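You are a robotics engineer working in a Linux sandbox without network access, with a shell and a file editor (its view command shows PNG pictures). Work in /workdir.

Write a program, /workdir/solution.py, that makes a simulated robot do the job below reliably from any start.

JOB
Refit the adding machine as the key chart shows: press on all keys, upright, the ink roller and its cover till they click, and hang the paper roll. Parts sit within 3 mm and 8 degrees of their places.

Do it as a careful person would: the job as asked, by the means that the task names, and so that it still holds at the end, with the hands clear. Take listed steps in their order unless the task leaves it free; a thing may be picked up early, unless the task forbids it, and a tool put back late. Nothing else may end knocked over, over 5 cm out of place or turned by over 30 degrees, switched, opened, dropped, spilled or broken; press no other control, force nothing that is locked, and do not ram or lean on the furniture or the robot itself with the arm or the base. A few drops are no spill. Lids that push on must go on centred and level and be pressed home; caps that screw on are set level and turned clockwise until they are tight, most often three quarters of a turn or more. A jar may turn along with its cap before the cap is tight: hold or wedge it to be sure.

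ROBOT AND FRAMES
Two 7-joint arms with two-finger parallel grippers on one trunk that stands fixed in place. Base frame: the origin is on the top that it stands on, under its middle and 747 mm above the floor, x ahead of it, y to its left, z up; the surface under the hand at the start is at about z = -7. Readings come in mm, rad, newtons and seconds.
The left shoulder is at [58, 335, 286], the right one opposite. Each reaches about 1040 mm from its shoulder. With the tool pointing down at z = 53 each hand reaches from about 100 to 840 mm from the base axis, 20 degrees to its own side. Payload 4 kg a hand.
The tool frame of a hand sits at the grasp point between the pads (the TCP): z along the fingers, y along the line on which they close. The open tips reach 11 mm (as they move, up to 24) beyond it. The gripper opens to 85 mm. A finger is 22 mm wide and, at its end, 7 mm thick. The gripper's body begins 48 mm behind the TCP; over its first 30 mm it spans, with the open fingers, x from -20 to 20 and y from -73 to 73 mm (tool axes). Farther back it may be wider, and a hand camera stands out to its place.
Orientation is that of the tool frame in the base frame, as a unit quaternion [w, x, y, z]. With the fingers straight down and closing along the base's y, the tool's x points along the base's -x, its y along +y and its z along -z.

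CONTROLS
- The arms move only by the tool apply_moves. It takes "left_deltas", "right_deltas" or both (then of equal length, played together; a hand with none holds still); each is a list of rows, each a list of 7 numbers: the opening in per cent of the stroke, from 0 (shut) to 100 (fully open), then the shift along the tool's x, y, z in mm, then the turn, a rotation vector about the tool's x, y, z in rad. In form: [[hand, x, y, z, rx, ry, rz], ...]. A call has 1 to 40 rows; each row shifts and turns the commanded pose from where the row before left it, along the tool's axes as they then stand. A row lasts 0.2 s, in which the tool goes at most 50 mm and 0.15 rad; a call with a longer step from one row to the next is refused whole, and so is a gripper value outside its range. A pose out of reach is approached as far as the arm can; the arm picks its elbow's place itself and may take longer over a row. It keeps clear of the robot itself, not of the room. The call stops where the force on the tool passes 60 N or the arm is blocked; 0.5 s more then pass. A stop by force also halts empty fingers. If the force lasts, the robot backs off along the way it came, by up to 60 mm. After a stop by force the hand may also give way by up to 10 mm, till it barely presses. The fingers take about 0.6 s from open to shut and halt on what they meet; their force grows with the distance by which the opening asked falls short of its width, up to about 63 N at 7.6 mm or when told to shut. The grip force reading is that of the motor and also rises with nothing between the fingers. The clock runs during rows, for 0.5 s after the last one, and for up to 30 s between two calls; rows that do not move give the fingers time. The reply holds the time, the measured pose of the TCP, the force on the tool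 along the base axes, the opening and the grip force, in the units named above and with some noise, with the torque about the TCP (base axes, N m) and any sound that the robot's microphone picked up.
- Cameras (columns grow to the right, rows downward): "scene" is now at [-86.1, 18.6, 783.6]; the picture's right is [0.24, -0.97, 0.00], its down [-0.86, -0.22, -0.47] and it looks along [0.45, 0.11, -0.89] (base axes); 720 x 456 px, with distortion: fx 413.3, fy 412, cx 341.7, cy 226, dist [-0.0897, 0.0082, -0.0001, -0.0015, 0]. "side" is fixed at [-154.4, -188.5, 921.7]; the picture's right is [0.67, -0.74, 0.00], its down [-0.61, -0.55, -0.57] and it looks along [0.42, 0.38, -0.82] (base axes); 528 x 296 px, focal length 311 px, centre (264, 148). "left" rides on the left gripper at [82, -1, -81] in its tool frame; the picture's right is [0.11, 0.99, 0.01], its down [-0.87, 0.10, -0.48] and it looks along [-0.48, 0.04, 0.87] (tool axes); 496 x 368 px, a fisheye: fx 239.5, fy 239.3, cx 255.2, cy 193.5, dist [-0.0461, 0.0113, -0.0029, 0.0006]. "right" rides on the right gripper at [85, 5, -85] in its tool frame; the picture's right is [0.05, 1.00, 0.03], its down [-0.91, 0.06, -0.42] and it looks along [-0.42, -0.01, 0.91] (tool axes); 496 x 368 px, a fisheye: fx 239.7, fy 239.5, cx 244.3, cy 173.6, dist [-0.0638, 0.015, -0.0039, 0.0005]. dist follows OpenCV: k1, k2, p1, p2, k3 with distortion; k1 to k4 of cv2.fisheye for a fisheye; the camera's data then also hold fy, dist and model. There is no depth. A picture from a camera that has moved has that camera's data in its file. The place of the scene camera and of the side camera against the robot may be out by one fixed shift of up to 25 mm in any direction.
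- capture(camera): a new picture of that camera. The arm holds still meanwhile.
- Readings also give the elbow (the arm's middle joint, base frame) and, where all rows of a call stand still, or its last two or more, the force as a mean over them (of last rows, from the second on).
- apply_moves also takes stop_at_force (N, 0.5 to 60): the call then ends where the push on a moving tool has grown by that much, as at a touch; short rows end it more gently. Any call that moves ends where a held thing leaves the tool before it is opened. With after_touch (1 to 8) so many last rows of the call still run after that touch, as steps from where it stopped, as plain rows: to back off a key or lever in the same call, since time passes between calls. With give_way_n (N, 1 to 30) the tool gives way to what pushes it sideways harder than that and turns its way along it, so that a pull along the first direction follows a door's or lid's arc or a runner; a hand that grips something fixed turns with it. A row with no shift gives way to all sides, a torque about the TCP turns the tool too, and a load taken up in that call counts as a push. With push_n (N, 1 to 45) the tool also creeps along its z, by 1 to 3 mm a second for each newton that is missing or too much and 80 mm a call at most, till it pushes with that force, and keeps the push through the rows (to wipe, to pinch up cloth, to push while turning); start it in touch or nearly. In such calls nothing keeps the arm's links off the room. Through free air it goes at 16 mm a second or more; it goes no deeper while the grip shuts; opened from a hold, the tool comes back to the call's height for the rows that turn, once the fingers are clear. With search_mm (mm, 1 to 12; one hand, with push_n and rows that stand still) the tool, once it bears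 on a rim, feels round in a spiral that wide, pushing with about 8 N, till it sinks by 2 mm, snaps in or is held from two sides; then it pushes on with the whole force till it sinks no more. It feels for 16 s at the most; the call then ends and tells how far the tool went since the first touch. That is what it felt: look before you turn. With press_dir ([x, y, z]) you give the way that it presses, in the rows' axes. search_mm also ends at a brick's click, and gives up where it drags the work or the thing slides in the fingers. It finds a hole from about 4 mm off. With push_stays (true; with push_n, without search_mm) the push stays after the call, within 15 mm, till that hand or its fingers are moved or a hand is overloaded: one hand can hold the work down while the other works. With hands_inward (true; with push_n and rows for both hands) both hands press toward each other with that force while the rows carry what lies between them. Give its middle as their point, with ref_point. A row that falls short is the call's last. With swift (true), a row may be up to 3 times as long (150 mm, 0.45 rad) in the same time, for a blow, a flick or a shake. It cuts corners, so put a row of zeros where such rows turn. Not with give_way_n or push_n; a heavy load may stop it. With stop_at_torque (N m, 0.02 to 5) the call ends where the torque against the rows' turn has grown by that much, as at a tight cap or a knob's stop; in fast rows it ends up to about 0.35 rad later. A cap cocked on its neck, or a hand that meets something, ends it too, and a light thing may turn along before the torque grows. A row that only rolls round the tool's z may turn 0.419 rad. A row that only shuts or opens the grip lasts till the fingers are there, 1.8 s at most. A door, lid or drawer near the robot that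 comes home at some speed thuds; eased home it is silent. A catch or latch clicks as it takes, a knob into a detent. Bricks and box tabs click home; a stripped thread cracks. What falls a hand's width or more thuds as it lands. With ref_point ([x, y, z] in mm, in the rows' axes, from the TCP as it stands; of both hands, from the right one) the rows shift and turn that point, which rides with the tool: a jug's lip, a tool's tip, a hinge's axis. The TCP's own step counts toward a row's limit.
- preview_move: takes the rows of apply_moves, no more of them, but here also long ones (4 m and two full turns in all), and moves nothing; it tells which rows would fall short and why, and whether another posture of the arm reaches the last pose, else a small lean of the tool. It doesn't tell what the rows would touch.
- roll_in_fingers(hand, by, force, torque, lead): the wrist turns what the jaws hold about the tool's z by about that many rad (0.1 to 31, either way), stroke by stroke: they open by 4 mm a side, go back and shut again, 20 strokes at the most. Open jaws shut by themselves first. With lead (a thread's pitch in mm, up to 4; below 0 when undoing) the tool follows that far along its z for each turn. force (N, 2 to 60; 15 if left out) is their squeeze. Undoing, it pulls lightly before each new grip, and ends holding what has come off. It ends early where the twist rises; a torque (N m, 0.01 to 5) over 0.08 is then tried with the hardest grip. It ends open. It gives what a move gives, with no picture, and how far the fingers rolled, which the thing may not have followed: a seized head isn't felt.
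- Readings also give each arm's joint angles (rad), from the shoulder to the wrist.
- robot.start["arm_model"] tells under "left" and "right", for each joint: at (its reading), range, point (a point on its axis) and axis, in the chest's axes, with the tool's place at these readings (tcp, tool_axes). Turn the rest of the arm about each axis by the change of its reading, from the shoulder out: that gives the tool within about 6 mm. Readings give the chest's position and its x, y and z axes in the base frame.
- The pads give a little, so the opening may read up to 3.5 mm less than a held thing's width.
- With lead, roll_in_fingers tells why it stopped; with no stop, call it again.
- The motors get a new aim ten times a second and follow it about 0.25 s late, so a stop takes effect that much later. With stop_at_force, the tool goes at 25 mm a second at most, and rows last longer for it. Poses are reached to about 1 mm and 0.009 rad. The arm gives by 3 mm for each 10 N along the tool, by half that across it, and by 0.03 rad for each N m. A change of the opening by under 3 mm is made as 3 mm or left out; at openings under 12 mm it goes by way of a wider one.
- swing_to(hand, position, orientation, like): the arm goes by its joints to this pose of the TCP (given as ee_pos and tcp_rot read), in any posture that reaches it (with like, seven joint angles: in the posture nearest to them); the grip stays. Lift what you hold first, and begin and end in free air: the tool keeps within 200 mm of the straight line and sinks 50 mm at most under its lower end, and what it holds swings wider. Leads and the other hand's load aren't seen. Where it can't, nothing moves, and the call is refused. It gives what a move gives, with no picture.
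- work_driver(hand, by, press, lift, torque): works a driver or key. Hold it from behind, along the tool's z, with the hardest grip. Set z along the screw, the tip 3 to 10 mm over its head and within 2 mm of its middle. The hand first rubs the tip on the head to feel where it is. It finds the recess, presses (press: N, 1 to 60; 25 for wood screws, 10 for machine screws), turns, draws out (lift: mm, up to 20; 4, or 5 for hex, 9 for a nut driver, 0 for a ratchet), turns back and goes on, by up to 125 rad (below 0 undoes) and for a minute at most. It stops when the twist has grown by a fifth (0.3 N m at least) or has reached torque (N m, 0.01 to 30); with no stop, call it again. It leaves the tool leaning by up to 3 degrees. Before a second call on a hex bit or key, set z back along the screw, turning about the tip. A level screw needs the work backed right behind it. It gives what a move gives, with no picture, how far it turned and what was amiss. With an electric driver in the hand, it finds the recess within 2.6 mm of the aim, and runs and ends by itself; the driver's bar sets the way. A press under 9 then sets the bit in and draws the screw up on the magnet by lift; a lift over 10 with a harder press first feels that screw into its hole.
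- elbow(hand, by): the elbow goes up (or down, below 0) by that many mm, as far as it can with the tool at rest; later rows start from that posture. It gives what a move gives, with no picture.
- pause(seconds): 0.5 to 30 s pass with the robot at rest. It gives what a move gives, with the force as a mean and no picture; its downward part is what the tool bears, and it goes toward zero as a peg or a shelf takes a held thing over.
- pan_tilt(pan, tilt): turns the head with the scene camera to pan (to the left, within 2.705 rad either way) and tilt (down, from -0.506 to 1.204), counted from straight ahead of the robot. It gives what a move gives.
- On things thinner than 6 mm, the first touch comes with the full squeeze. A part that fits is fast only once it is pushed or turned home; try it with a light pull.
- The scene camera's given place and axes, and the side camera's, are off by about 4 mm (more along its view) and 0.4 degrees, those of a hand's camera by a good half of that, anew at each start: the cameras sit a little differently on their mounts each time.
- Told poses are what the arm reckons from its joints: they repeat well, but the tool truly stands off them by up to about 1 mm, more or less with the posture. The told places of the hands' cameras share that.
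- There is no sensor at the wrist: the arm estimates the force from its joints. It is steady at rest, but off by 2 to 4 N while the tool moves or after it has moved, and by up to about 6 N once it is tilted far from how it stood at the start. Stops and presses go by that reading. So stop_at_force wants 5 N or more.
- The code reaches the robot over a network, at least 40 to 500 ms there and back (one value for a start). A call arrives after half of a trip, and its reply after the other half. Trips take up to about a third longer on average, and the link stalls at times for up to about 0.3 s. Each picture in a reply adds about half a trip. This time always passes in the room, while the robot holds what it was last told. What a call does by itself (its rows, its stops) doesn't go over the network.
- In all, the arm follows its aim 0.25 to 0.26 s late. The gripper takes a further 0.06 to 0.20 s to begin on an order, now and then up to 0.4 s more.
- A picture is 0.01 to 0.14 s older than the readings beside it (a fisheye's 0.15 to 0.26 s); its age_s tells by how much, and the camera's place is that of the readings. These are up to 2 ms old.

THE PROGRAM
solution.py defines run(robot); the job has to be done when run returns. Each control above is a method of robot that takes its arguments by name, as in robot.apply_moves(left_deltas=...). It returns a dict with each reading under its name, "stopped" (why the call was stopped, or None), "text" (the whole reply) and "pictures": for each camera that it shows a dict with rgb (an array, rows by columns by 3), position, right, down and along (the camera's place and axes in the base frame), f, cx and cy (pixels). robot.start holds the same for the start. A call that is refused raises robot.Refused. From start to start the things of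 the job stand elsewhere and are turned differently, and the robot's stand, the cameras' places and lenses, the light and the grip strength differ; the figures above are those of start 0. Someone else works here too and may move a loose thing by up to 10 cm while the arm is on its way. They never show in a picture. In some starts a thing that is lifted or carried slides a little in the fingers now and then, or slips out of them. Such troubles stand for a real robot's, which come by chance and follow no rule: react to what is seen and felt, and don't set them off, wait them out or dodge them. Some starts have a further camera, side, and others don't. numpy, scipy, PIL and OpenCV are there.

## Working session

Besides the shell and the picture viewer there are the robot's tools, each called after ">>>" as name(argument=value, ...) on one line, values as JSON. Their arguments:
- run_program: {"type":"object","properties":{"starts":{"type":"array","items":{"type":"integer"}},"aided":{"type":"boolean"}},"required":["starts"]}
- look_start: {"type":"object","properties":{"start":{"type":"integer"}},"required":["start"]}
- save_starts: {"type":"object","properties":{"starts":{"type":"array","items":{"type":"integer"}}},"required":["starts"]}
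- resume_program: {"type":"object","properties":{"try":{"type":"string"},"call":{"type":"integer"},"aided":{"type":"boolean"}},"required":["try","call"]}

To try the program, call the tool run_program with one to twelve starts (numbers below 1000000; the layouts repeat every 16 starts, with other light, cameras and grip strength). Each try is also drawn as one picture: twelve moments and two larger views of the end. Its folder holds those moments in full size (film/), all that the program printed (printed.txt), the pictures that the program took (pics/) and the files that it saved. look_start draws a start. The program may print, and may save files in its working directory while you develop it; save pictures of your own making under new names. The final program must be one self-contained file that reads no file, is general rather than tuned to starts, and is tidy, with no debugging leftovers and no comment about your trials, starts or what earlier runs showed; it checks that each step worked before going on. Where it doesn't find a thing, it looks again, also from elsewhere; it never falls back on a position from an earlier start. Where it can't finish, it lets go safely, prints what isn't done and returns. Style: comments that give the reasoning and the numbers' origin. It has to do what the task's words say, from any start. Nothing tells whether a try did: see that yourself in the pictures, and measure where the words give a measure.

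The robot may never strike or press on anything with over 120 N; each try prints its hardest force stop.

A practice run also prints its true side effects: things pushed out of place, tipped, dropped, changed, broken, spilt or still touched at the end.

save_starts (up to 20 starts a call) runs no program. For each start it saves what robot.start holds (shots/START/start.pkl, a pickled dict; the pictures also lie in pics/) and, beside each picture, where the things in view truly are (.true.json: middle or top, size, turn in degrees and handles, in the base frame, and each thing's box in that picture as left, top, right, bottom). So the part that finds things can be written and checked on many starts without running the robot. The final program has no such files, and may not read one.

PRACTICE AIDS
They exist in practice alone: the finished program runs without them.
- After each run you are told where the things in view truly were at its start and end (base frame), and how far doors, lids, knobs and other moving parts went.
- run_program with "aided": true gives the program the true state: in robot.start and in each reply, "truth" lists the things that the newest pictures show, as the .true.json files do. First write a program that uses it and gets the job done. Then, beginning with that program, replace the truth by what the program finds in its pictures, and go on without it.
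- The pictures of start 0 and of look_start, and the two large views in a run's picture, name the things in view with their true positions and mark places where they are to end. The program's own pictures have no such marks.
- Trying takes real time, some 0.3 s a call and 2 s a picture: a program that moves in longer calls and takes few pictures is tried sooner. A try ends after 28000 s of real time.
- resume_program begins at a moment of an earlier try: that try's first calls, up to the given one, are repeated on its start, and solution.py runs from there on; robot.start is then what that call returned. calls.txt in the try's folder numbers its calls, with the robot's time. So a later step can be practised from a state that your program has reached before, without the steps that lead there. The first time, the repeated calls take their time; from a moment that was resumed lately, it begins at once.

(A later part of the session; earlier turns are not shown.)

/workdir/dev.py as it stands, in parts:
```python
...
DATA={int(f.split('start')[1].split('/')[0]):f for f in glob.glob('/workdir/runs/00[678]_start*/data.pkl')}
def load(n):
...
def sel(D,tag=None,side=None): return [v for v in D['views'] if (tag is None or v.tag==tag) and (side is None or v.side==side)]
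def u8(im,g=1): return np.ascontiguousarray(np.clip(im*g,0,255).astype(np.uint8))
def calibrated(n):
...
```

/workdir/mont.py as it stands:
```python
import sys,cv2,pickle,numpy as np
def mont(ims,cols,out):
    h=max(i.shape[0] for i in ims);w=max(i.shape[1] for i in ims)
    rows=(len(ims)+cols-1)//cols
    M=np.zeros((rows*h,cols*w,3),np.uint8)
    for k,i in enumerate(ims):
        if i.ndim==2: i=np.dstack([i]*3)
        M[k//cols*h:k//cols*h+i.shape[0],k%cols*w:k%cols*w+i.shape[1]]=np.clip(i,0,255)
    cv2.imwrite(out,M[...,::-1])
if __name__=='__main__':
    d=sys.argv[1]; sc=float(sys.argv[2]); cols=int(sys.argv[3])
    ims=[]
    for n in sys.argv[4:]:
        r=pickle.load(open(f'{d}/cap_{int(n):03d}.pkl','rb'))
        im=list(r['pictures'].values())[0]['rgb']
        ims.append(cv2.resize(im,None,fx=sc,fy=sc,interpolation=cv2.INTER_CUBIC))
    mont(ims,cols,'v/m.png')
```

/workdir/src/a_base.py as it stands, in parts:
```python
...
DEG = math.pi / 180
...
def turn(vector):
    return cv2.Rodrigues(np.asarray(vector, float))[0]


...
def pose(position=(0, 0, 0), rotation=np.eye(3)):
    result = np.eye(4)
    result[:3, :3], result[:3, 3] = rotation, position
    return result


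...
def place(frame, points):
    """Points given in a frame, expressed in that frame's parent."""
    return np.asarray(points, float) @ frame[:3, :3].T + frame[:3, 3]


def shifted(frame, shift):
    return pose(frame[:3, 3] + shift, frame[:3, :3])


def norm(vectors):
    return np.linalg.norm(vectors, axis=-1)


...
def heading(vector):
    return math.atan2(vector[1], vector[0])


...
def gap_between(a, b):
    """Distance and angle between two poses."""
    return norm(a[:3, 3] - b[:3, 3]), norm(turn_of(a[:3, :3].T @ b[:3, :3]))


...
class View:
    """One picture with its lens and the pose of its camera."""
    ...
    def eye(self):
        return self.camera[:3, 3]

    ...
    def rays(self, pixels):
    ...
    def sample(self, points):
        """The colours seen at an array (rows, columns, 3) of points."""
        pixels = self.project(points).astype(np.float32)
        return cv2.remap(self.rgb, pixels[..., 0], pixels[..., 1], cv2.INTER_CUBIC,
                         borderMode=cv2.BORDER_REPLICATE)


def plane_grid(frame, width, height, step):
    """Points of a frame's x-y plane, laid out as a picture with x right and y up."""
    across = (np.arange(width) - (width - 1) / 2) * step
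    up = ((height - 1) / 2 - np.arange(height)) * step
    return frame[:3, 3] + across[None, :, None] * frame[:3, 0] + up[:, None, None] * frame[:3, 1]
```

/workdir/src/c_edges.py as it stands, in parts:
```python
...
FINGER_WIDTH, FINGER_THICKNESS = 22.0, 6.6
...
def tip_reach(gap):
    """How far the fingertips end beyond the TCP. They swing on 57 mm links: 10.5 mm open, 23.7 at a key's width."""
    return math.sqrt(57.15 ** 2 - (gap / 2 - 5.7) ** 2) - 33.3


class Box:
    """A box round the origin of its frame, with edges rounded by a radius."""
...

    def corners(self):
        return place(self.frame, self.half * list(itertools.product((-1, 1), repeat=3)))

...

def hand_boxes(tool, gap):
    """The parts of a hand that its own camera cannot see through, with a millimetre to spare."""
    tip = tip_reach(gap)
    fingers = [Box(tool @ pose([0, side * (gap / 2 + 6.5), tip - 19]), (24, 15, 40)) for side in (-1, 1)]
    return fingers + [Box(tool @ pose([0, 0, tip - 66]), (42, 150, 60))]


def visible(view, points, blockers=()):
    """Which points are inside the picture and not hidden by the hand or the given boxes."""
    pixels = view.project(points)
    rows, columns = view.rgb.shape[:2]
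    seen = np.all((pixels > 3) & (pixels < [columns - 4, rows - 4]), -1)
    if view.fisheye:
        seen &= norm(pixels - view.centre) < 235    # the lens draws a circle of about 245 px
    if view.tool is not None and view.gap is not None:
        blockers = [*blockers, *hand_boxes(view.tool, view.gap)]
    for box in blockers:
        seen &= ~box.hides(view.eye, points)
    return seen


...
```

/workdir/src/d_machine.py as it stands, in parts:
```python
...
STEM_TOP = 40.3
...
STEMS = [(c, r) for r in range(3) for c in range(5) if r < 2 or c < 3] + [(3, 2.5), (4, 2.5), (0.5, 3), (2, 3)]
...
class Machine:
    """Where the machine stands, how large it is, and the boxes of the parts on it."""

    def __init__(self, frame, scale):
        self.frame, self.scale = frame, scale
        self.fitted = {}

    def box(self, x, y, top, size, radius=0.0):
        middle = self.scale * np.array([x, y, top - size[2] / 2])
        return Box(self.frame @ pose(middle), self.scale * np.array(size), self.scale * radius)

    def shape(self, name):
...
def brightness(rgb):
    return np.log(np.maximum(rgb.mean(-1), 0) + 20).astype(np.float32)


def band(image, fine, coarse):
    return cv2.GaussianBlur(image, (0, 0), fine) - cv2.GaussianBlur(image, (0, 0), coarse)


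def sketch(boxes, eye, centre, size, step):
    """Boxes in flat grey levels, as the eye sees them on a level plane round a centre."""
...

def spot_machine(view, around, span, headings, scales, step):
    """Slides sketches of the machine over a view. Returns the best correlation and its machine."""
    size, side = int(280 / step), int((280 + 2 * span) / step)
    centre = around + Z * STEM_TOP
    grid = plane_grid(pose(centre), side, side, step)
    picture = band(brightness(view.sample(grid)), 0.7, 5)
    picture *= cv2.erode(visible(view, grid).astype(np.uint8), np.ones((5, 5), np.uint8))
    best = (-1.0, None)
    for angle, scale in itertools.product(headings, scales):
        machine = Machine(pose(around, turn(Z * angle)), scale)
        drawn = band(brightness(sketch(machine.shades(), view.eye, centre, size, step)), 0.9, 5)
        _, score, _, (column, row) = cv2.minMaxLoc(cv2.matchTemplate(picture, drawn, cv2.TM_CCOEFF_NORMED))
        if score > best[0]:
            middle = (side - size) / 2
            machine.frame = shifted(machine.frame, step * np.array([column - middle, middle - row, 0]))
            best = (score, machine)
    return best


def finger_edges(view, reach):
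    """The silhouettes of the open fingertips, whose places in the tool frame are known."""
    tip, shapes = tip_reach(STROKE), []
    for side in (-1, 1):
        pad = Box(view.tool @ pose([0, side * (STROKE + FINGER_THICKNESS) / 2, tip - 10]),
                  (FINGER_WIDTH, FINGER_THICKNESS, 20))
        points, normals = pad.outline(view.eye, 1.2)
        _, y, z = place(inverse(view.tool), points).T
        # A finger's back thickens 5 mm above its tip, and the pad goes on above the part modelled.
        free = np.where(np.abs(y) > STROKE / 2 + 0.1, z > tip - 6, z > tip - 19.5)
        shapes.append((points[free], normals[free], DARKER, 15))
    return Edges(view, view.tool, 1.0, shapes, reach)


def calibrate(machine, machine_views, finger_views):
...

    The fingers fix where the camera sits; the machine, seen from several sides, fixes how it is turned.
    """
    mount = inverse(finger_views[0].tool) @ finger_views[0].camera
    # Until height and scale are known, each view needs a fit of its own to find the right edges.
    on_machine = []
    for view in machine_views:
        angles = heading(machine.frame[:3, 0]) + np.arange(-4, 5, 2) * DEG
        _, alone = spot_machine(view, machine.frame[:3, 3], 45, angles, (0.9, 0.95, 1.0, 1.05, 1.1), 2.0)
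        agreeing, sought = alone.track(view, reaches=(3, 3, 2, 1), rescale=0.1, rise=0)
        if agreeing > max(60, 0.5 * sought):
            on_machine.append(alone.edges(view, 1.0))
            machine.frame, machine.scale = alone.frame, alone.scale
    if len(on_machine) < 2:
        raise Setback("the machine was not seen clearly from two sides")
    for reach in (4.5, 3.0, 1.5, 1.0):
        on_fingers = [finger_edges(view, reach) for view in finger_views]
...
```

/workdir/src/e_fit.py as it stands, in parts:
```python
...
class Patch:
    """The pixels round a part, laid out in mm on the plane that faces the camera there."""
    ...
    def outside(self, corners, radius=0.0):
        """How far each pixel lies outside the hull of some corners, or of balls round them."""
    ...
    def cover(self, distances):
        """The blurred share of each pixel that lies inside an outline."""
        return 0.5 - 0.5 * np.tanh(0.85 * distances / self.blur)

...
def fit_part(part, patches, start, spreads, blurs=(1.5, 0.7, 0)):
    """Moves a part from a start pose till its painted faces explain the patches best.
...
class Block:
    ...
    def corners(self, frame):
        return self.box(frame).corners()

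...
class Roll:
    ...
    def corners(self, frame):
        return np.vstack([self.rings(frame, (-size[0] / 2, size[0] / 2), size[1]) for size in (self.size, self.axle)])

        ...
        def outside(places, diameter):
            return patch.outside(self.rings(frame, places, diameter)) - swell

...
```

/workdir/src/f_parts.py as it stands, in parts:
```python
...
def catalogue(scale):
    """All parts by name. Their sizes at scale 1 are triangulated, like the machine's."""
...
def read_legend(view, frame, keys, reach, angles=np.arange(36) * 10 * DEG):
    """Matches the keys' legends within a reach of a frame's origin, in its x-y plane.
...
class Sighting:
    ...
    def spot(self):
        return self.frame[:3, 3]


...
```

View /workdir/v/m.png

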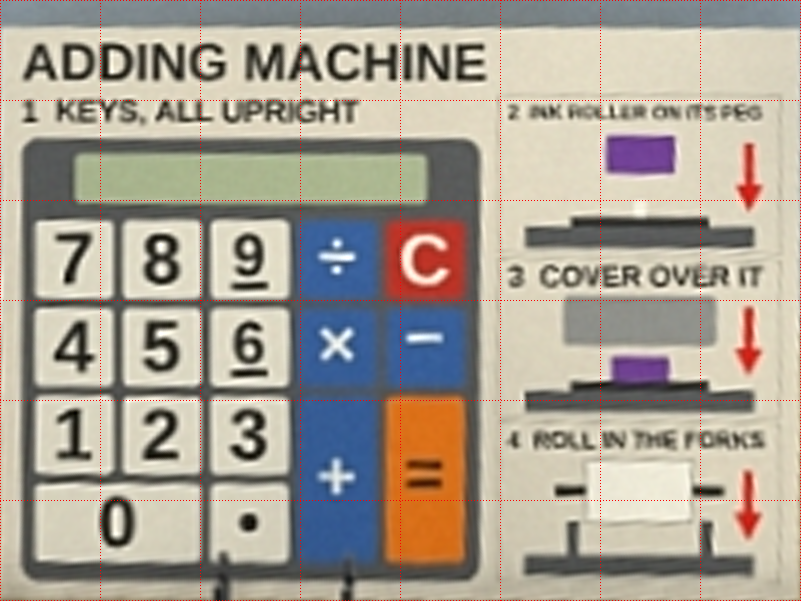

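```bash
cd /workdir && python - <<'E'
s=open('/workdir/src/d_machine.py').read()
a=s.index('def spot_machine'); b=s.index('def finger_edges')
s=s[:a]+'''def spot(model, view, around, span, headings, scales, step):
    """Slides sketches of the machine or the chart over a view. Returns the best correlation and its model."""
    size, side = int(model.EXTENT / step), int((model.EXTENT + 2 * span) / step)
    centre = around + model.MIDDLE
    grid = plane_grid(pose(centre), side, side, step)
    picture = band(brightness(view.sample(grid)), 0.7, 5)
    picture *= cv2.erode(visible(view, grid).astype(np.uint8), np.ones((5, 5), np.uint8))
    best = (-1.0, None)
    for angle, scale in itertools.product(headings, scales):
        thing = model(pose(around, turn(Z * angle)), scale)
        drawn = band(brightness(sketch(thing.shades(), view.eye, centre, size, step)), 0.9, 5)
        _, score, _, (column, row) = cv2.minMaxLoc(cv2.matchTemplate(picture, drawn, cv2.TM_CCOEFF_NORMED))
        if score > best[0]:
            middle = (side - size) / 2
            thing.frame = shifted(thing.frame, step * np.array([column - middle, middle - row, 0]))
            best = (score, thing)
    return best


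'''+s[b:]
s=s.replace("spot_machine(view, machine","spot(Machine, view, machine")
s=s.replace("np.maximum(rgb.mean(-1), 0) + 20","np.maximum(rgb.max(-1), 0) + 20")
s=s.replace('''the boxes of the parts on it."""
''','''the boxes of the parts on it."""
    MIDDLE, EXTENT = Z * STEM_TOP, 280     # of the area that a sketch of it covers
''')
open('/workdir/src/d_machine.py','w').write(s)
s=open('/workdir/t6.py').read().replace('spot_machine(','spot(Machine,')
open('/workdir/t6.py','w').write(s)
E
cat > src/g_chart.py <<'E'


# ----------------------------------------------------------------------------
# The key chart
# ----------------------------------------------------------------------------
class Chart:
    """The chart on its easel. Its frame lies on the desk under the middle column of keys, y away from the reader.

    The numbers are read off a picture of it that was rectified to its plane.
    """
    MIDDLE, EXTENT = np.array([75, 0, 115]), 380
    LEAN, PITCH, ENLARGED = 60 * DEG, 48.4, 2.44

    def __init__(self, frame, scale):
        self.frame, self.scale = frame, scale

    def field(self, x, y, width, height, frame=None):
        sheet = (self.frame if frame is None else frame) @ pose(rotation=turn(X * self.LEAN))
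        return Box(sheet @ pose(self.scale * np.array([x, y, 0])), self.scale * np.array([width, height, 0.1]))

    def cell(self, cell, frame=None):
        width, height = (self.PITCH * (2 if index % 1 else 1) - 5 for index in cell)
        return self.field((cell[0] - 2) * self.PITCH, 187.5 - cell[1] * self.PITCH, width, height, frame)

    def shades(self, frame=None):
        """The sheet, the machine drawn on it, its display and its keys."""
        fields = [((83, 157, 440, 314), 190), ((1, 132.5, 252, 243), 85), ((1, 232, 195, 28), 170)]
        return ([(self.field(*field, frame), level) for field, level in fields]
                + [(self.cell(cell, frame), 170) for cell in STEMS])

    def paint(self, patch, frame, swell):
        outlines = [patch.outside(box.corners()) - swell for box, _ in self.shades(frame)[1:]]
        return outlines[0], [patch.cover(outline) for outline in outlines[1:]]

    def settle(self, view, level):
        """Fits the pose to a view, and takes the distance from the rule that the chart stands on the desk."""
        patch = Patch(view, self.shades()[1][0].corners(), 15)
        frame, _ = fit_part(self, [patch], self.frame, [15, 15, 30, 0.02, 0.01, 0.1], (8, 4))
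        stretch = (level - view.eye[2]) / (frame[2, 3] - view.eye[2])
        self.frame, self.scale = shifted(frame, (stretch - 1) * (frame[:3, 3] - view.eye)), self.scale * stretch

    def read(self, view):
        """Which key goes on which stem, and how well the legends matched."""
        keys = [part for part in catalogue(1.0).values() if part.glyph]
        scores = np.full((len(STEMS), len(keys)), -9.0)
        for row, cell in zip(scores, STEMS):
            span = tuple(2 if index % 1 else 1 for index in cell)
            fitting = [key for key in keys if CELLS_SPANNED.get(key.name, (1, 1)) == span]
            frame = self.cell(cell).frame @ np.diag([self.ENLARGED * self.scale] * 3 + [1])
            for score, key, _ in read_legend(view, frame, fitting, 1.8, [0]):
                row[keys.index(key)] = score
        cells, chosen = linear_sum_assignment(-scores)
        Chart.debug = scores
        return {keys[k].name: STEMS[c] for c, k in zip(cells, chosen)}, scores[cells, chosen].mean()
E
cat > t20.py <<'E'
from dev import *
want=dict(zip('7 8 9 divide clear 4 5 6 times minus 1 2 3 plus equals 0 point'.split(),STEMS))
for n in sorted(DATA):
    D=calibrated(n); v=sel(D,'scene')[0]; t=time.time()
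    sc,c=spot(Chart,v,np.array([540,200,D['z']]),170,np.arange(-110,-69,5)*DEG,(.92,1,1.08),4.0)
    p=c.frame[:3,3].copy(); c.settle(v,D['z']); lay,q=c.read(v); S=np.sort(Chart.debug,1)
    sm,m=spot(Machine,v,np.array([320,100,-6.]),250,np.arange(0,360,5)*DEG,[1.0],4.0)
    print(n,'%.2f'%sc,p,c.frame[:3,3],'%.0f %.2f'%(heading(c.frame[:3,0])/DEG,c.scale),lay==want,'%.2f min %.2f margin %.2f  %.1fs'%(q,S[:,-1].min(),(S[:,-1]-S[:,-2]).min(),time.time()-t),'machine %.2f'%sm,np.array(gap_between(m.frame,D['machine']['right'].frame)))
E
python t20.py
```

```text
0 0.62 [542.   214.    -7.79] [541.75 217.1   -7.79] -96 1.01 True 0.89 min 0.82 margin 0.06  0.5s machine 0.63 [10.21  0.01]
1 0.41 [530.   118.    -5.99] [523.88 121.46  -5.99] -96 0.95 True 0.86 min 0.79 margin 0.06  0.5s machine 0.51 [5.81 0.05]
2 0.40 [514.   138.    -6.11] [520.02 130.78  -6.11] -89 0.99 True 0.91 min 0.86 margin 0.07  0.5s machine 0.66 [4.33 0.01]
3 0.38 [502.    34.    -3.98] [499.7   42.47  -3.98] -103 1.02 True 0.92 min 0.77 margin 0.07  0.5s machine 0.50 [4.6  0.04]
5 0.38 [498.    90.    -2.29] [500.3   97.17  -2.29] -90 1.01 True 0.94 min 0.89 margin 0.08  0.5s machine 0.67 [10.83  0.01]
6 0.52 [518.   166.    -5.96] [519.03 167.93  -5.96] -85 0.92 True 0.94 min 0.89 margin 0.06  0.5s machine 0.80 [7.   0.02]
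9 0.54 [502.  210.   -7.7] [503.43 208.97  -7.7 ] -84 0.92 True 0.90 min 0.83 margin 0.06  0.5s machine 0.77 [7.86 0.03]
10 0.35 [554.   222.    -6.01] [544.17 222.15  -6.01] -92 1.04 True 0.91 min 0.85 margin 0.08  0.5s machine 0.46 [7.14 0.01]
12 0.42 [494.   122.    -7.89] [500.96 118.11  -7.89] -96 0.99 True 0.87 min 0.80 margin 0.04  0.5s machine 0.57 [10.98  0.05]
13 0.32 [554.    66.    -6.22] [544.64  73.67  -6.22] -95 0.95 True 0.92 min 0.88 margin 0.07  0.5s machine 0.65 [13.79  0.  ]
```

```bash
cd /workdir && python - <<'E'
s=open('/workdir/src/c_edges.py').read()
a=s.index('def hand_boxes'); b=s.index('def visible')
s=s[:a]+'''def spanning(frame, xs, ys, zs):
    """The box between two values along each axis of a frame."""
    ends = np.array([xs, ys, zs], float)
    return Box(frame @ pose(ends.mean(1)), np.ptp(ends, axis=1))


def hand_boxes(tool, gap):
    """Each finger's tip, pad, link and knuckle, and the gripper's body."""
    tip, boxes = tip_reach(gap), []
    for side in (-1, 1):
        pad = side * gap / 2
        boxes += [spanning(tool, (-11, 11), (pad, pad + side * FINGER_THICKNESS), (tip - 5, tip)),
                  spanning(tool, (-11, 11), (pad, pad + side * 13), (tip - 33, tip - 5)),
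                  spanning(tool, (-19, 19), (pad, pad + side * 24), (tip - 50, tip - 33)),
                  spanning(tool, (-20, 20), (pad / 3, side * (58 + gap / 5.6)), (-48, tip - 50))]
    return boxes + [spanning(tool, (-24, 24), (-73, 73), (-78, -48))]


'''+s[b:]
s=s.replace('''    if view.tool is not None and view.gap is not None:
        blockers = [*blockers, *hand_boxes(view.tool, view.gap)]''','''    if view.tool is not None:
        blockers = [*blockers, *(box.grown(1.0) for box in hand_boxes(view.tool, view.gap))]''')
s=s.replace('''    def corners(self):''','''    def grown(self, margin):
        return Box(self.frame, 2 * (self.half + margin))

    def corners(self):''')
open('/workdir/src/c_edges.py','w').write(s)
E
cat > t21.py <<'E'
from dev import *
D=calibrated(5); ims=[]
for v in sel(D,'fingers','right')[0:3:2]:
    yy,xx=np.mgrid[:368,:496]; p=v.eye+v.rays(np.dstack([xx,yy]))*400
    m=visible(v,p).astype(np.uint8); im=u8(np.sqrt(v.rgb/255)*255); im[(cv2.dilate(m,None)-m)>0]=255,0,0; ims.append(im)
D=calibrated(1)
v=sel(D,'hover','right')[0]; k=D['machine']['right']
for x in (-33,33):
    im=u8(v.sample(plane_grid(k.frame@pose(k.scale*np.array([x,150,50]),np.array([Y,Z,X]).T),201,361,.25*k.scale))); im[20::40,::4]=im[::4,20::40]=255,0,0; ims.append(im)
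mont([ims[0],ims[1],np.hstack(ims[2:])],3,'v/m.png')
# ream height: match the print between two views
for n in (0,9,12):
    D=calibrated(n); a,b=sel(D,'survey','left')[:2]; best=[]
    for h in range(30,120,2):
        g=plane_grid(pose([640 if n==0 else 600,520 if n<12 else 440,D['z']+h]),80,80,2); ok=visible(a,g)&visible(b,g)
        best.append((np.corrcoef(a.sample(g)[ok][:,1],b.sample(g)[ok][:,1])[0,1],h))
    print(n,max(best))
E
python t21.py
```

```text
0 (np.float64(0.9362560990555588), 50)
9 (np.float64(0.9181329766467677), 48)
12 (np.float64(0.9404309789616457), 50)
numpy/lib/_function_base_impl.py:3057: RuntimeWarning: Degrees of freedom <= 0 for slice
  c = cov(x, y, rowvar, dtype=dtype)
numpy/lib/_function_base_impl.py:2914: RuntimeWarning: divide by zero encountered in divide
  c *= np.true_divide(1, fact)
numpy/lib/_function_base_impl.py:2914: RuntimeWarning: invalid value encountered in multiply
  c *= np.true_divide(1, fact)
numpy/lib/_function_base_impl.py:571: RuntimeWarning: Mean of empty slice.
  avg = a.mean(axis, **keepdims_kw)
numpy/_core/_methods.py:136: RuntimeWarning: invalid value encountered in divide
  ret = um.true_divide(
```

View /workdir/v/m.png

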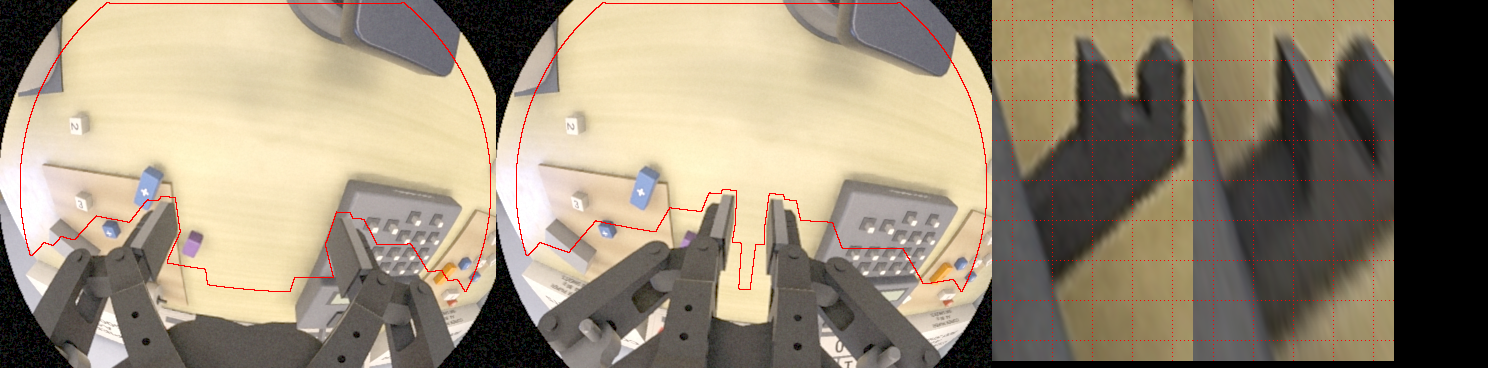

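```bash
cd /workdir && python - <<'E'
s=open('/workdir/src/c_edges.py').read()
s=s.replace('''(tip - 33, tip - 5)),
                  spanning(tool, (-19, 19), (pad, pad + side * 24), (tip - 50, tip - 33)),
                  spanning(tool, (-20, 20), (pad / 3, side * (58 + gap / 5.6)), (-48, tip - 50))]''','''(tip - 38, tip - 5)),
                  spanning(tool, (-19, 19), (pad, pad + side * 27), (tip - 54, tip - 38)),
                  spanning(tool, (-20, 20), (side * min(gap / 2, 25), side * (58 + gap / 5.6)), (-48, tip - 54))]''')
open('/workdir/src/c_edges.py','w').write(s)
E
cat > t21.py <<'E'
from dev import *
D=calibrated(5); ims=[]
S=pickle.load(open('shots/0/start.pkl','rb'))
for v in [sel(D,'fingers','right')[0],sel(D,'fingers','left')[0],sel(D,'survey','right')[2],sel(D,'scene')[0],View(S['pictures']['side'])]:
    print(v.eye)
    im=u8(v.sample(plane_grid(pose([0,0,D['z']],turn(-Z*math.pi/2)),281,281,1.25)),1.3); im[20::40,::4]=im[::4,20::40]=255,0,0; ims.append(im)
mont(ims,5,'v/m.png')
E
python t21.py
```

```text
[ 93.57 -54.63 192.06]
[ 89.59  57.59 199.63]
[ 182.47 -109.97  246.67]
[-81.2   9.5 786.3]
[-154.4 -188.5  921.7]
```

View /workdir/v/m.png

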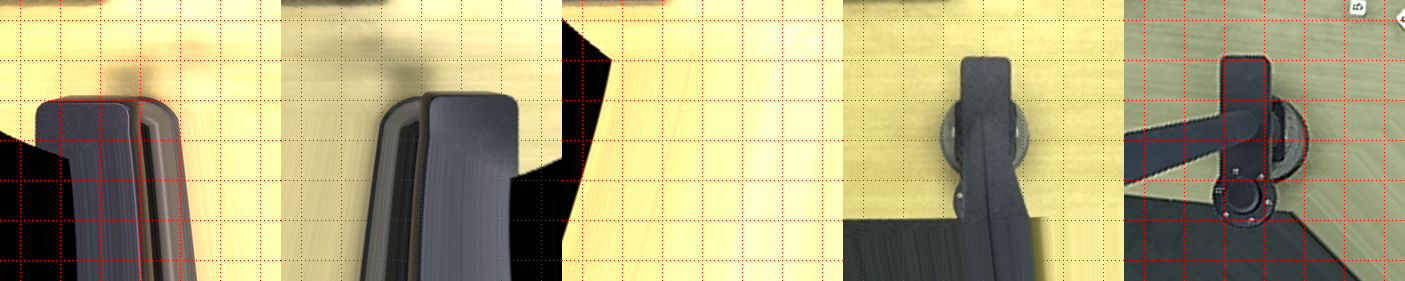

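```bash
cd /workdir
cat > t22.py <<'E'
from dev import *
import json
for n in range(16):
    T=json.load(open(glob.glob(f'shots/{n}/pics/*scene.true.json')[0])); T=T if isinstance(T,list) else T.get('things',T)
    m=[t for t in T if t['name']=='adding machine'][0]; s=m['size'][1]/267
    M=pose([m['centre'][0],m['centre'][1],0],turn(Z*m['yaw']*DEG))@pose([0,-39*s,0])
    st=place(M,[[(c-2)*25*s,-r*25*s,0] for c,r in STEMS]); f=place(M,[0,159.5*s,0])
    print(n,m['centre'][:2],m['yaw'],'s%.2f'%s,'L %d-%d R %d-%d'%(norm(st-[58,335,0]).min(),norm(st-[58,335,0]).max(),norm(st-[58,-335,0]).min(),norm(st-[58,-335,0]).max()),'fork',f[:2].round(),'R %d'%norm(f-[58,-335,0]))
S=pickle.load(open('shots/0/start.pkl','rb')); print(S['arm_model']['left']['range'])
for n in range(16):
    S=pickle.load(open(f'shots/{n}/start.pkl','rb'))
    for side in('left','right'):
        q=np.array(S[side+'_joint angles'])
        if abs(q[2])>.5 or q[1]<0: print(n,side,q,S[side+'_ee_pos'],S[side+'_elbow'])
E
python t22.py
```

```text
0 [323.0, 135.0] -141.0 s1.00 L 222-311 R 510-623 fork [399.  41.] R 507
1 [389.0, 101.0] 163.0 s0.96 L 338-442 R 568-662 fork [355.  -9.] R 440
2 [365.0, 98.0] -91.0 s0.93 L 284-390 R 442-551 fork [477.  96.] R 601
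3 [336.0, 84.0] -117.0 s1.04 L 250-354 R 447-552 fork [447.  27.] R 531
4 [315.0, 102.0] -74.0 s1.03 L 260-374 R 397-517 fork [434. 136.] R 602
5 [311.0, 122.0] -89.0 s1.02 L 222-340 R 431-550 fork [434. 124.] R 593
6 [332.0, 93.0] -91.0 s0.97 L 261-373 R 419-532 fork [449.  91.] R 578
7 [337.0, 155.0] -96.0 s1.03 L 210-325 R 480-597 fork [461. 142.] R 624
8 [332.0, 45.0] -112.0 s1.06 L 272-389 R 401-512 fork [450.  -3.] R 514
9 [261.0, 178.0] -17.0 s1.00 L 230-347 R 436-519 fork [296. 293.] R 671
10 [429.0, 154.0] -180.0 s0.95 L 334-442 R 617-722 fork [429.  39.] R 527
11 [339.0, 136.0] -80.0 s1.01 L 242-358 R 444-564 fork [459. 157.] R 635
12 [300.0, 67.0] 62.0 s0.93 L 383-472 R 426-528 fork [201. 120.] R 476
13 [335.0, 70.0] -95.0 s1.00 L 273-389 R 402-518 fork [455.  59.] R 559
14 [334.0, 55.0] -100.0 s0.97 L 283-395 R 397-508 fork [450.  35.] R 538
15 [356.0, 70.0] -98.0 s1.04 L 280-399 R 412-532 fork [480.  53.] R 572
[[-3.05433, 3.05433], [-2.19911, 2.19911], [-3.05433, 3.05433], [0.03491, 2.53073], [-3.05433, 3.05433], [-2.04204, 2.04204], [-3.05433, 3.05433]]
1 left [ 0.14  0.29  0.58  1.76 -0.17  1.15 -2.65] [439.4, 447.6, 247.2] [184.1, 318.9, 688.1]
2 left [ 2.04 -0.65  1.43  1.76  0.65  1.5   2.45] [420.6, 344.3, 297.2] [182.0, 549.0, 624.1]
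3 right [-0.19  0.35 -0.81  1.66  0.27  1.24  2.47] [425.8, -173.2, 272.1] [198.1, -365.0, 681.7]
4 left [-0.25  0.32 -0.83  1.68  0.25  1.25  2.51] [419.9, 186.7, 280.9] [182.1, 368.2, 687.1]
4 right [ 0.14  0.36 -0.54  1.4   0.18  1.43  2.47] [444.5, -117.3, 327.8] [206.2, -315.8, 680.0]
6 left [ 0.41  0.61  1.15  1.45 -0.56  1.43 -2.4 ] [522.5, 447.1, 270.6] [290.0, 241.0, 626.9]
7 left [ 0.04  0.35  0.7   1.55 -0.23  1.32 -2.46] [447.9, 517.1, 292.6] [206.9, 329.9, 680.0]
8 left [ 0.54  0.4   1.06  1.38 -0.34  1.55 -2.65] [489.6, 391.5, 356.0] [208.0, 251.2, 672.0]
11 left [ 2.02 -0.69  1.32  1.7   0.67  1.63  2.42] [415.1, 350.8, 326.0] [184.0, 562.1, 613.9]
12 left [ 0.    0.36  0.64  1.62 -0.23  1.23 -2.46] [447.3, 517.0, 261.6] [214.0, 336.1, 678.1]
13 left [-0.32  0.35 -0.62  1.62  0.21  1.24  2.8 ] [469.1, 274.1, 271.6] [190.8, 379.9, 682.9]
13 right [-0.08  0.3  -0.7   1.48  0.19  1.43  2.52] [430.4, -161.8, 336.6] [180.1, -347.0, 688.9]
14 left [-0.11  0.35 -0.7   1.7   0.24  1.18  2.49] [426.9, 170.6, 255.5] [198.9, 351.8, 683.1]
14 right [-0.48  0.56 -1.13  1.5   0.51  1.41  2.46] [488.5, -238.7, 288.5] [249.9, -437.8, 646.0]
15 left [ 0.42  0.28  0.7   1.78 -0.2   1.15 -2.81] [445.7, 375.3, 250.2] [173.0, 287.0, 688.9]
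```

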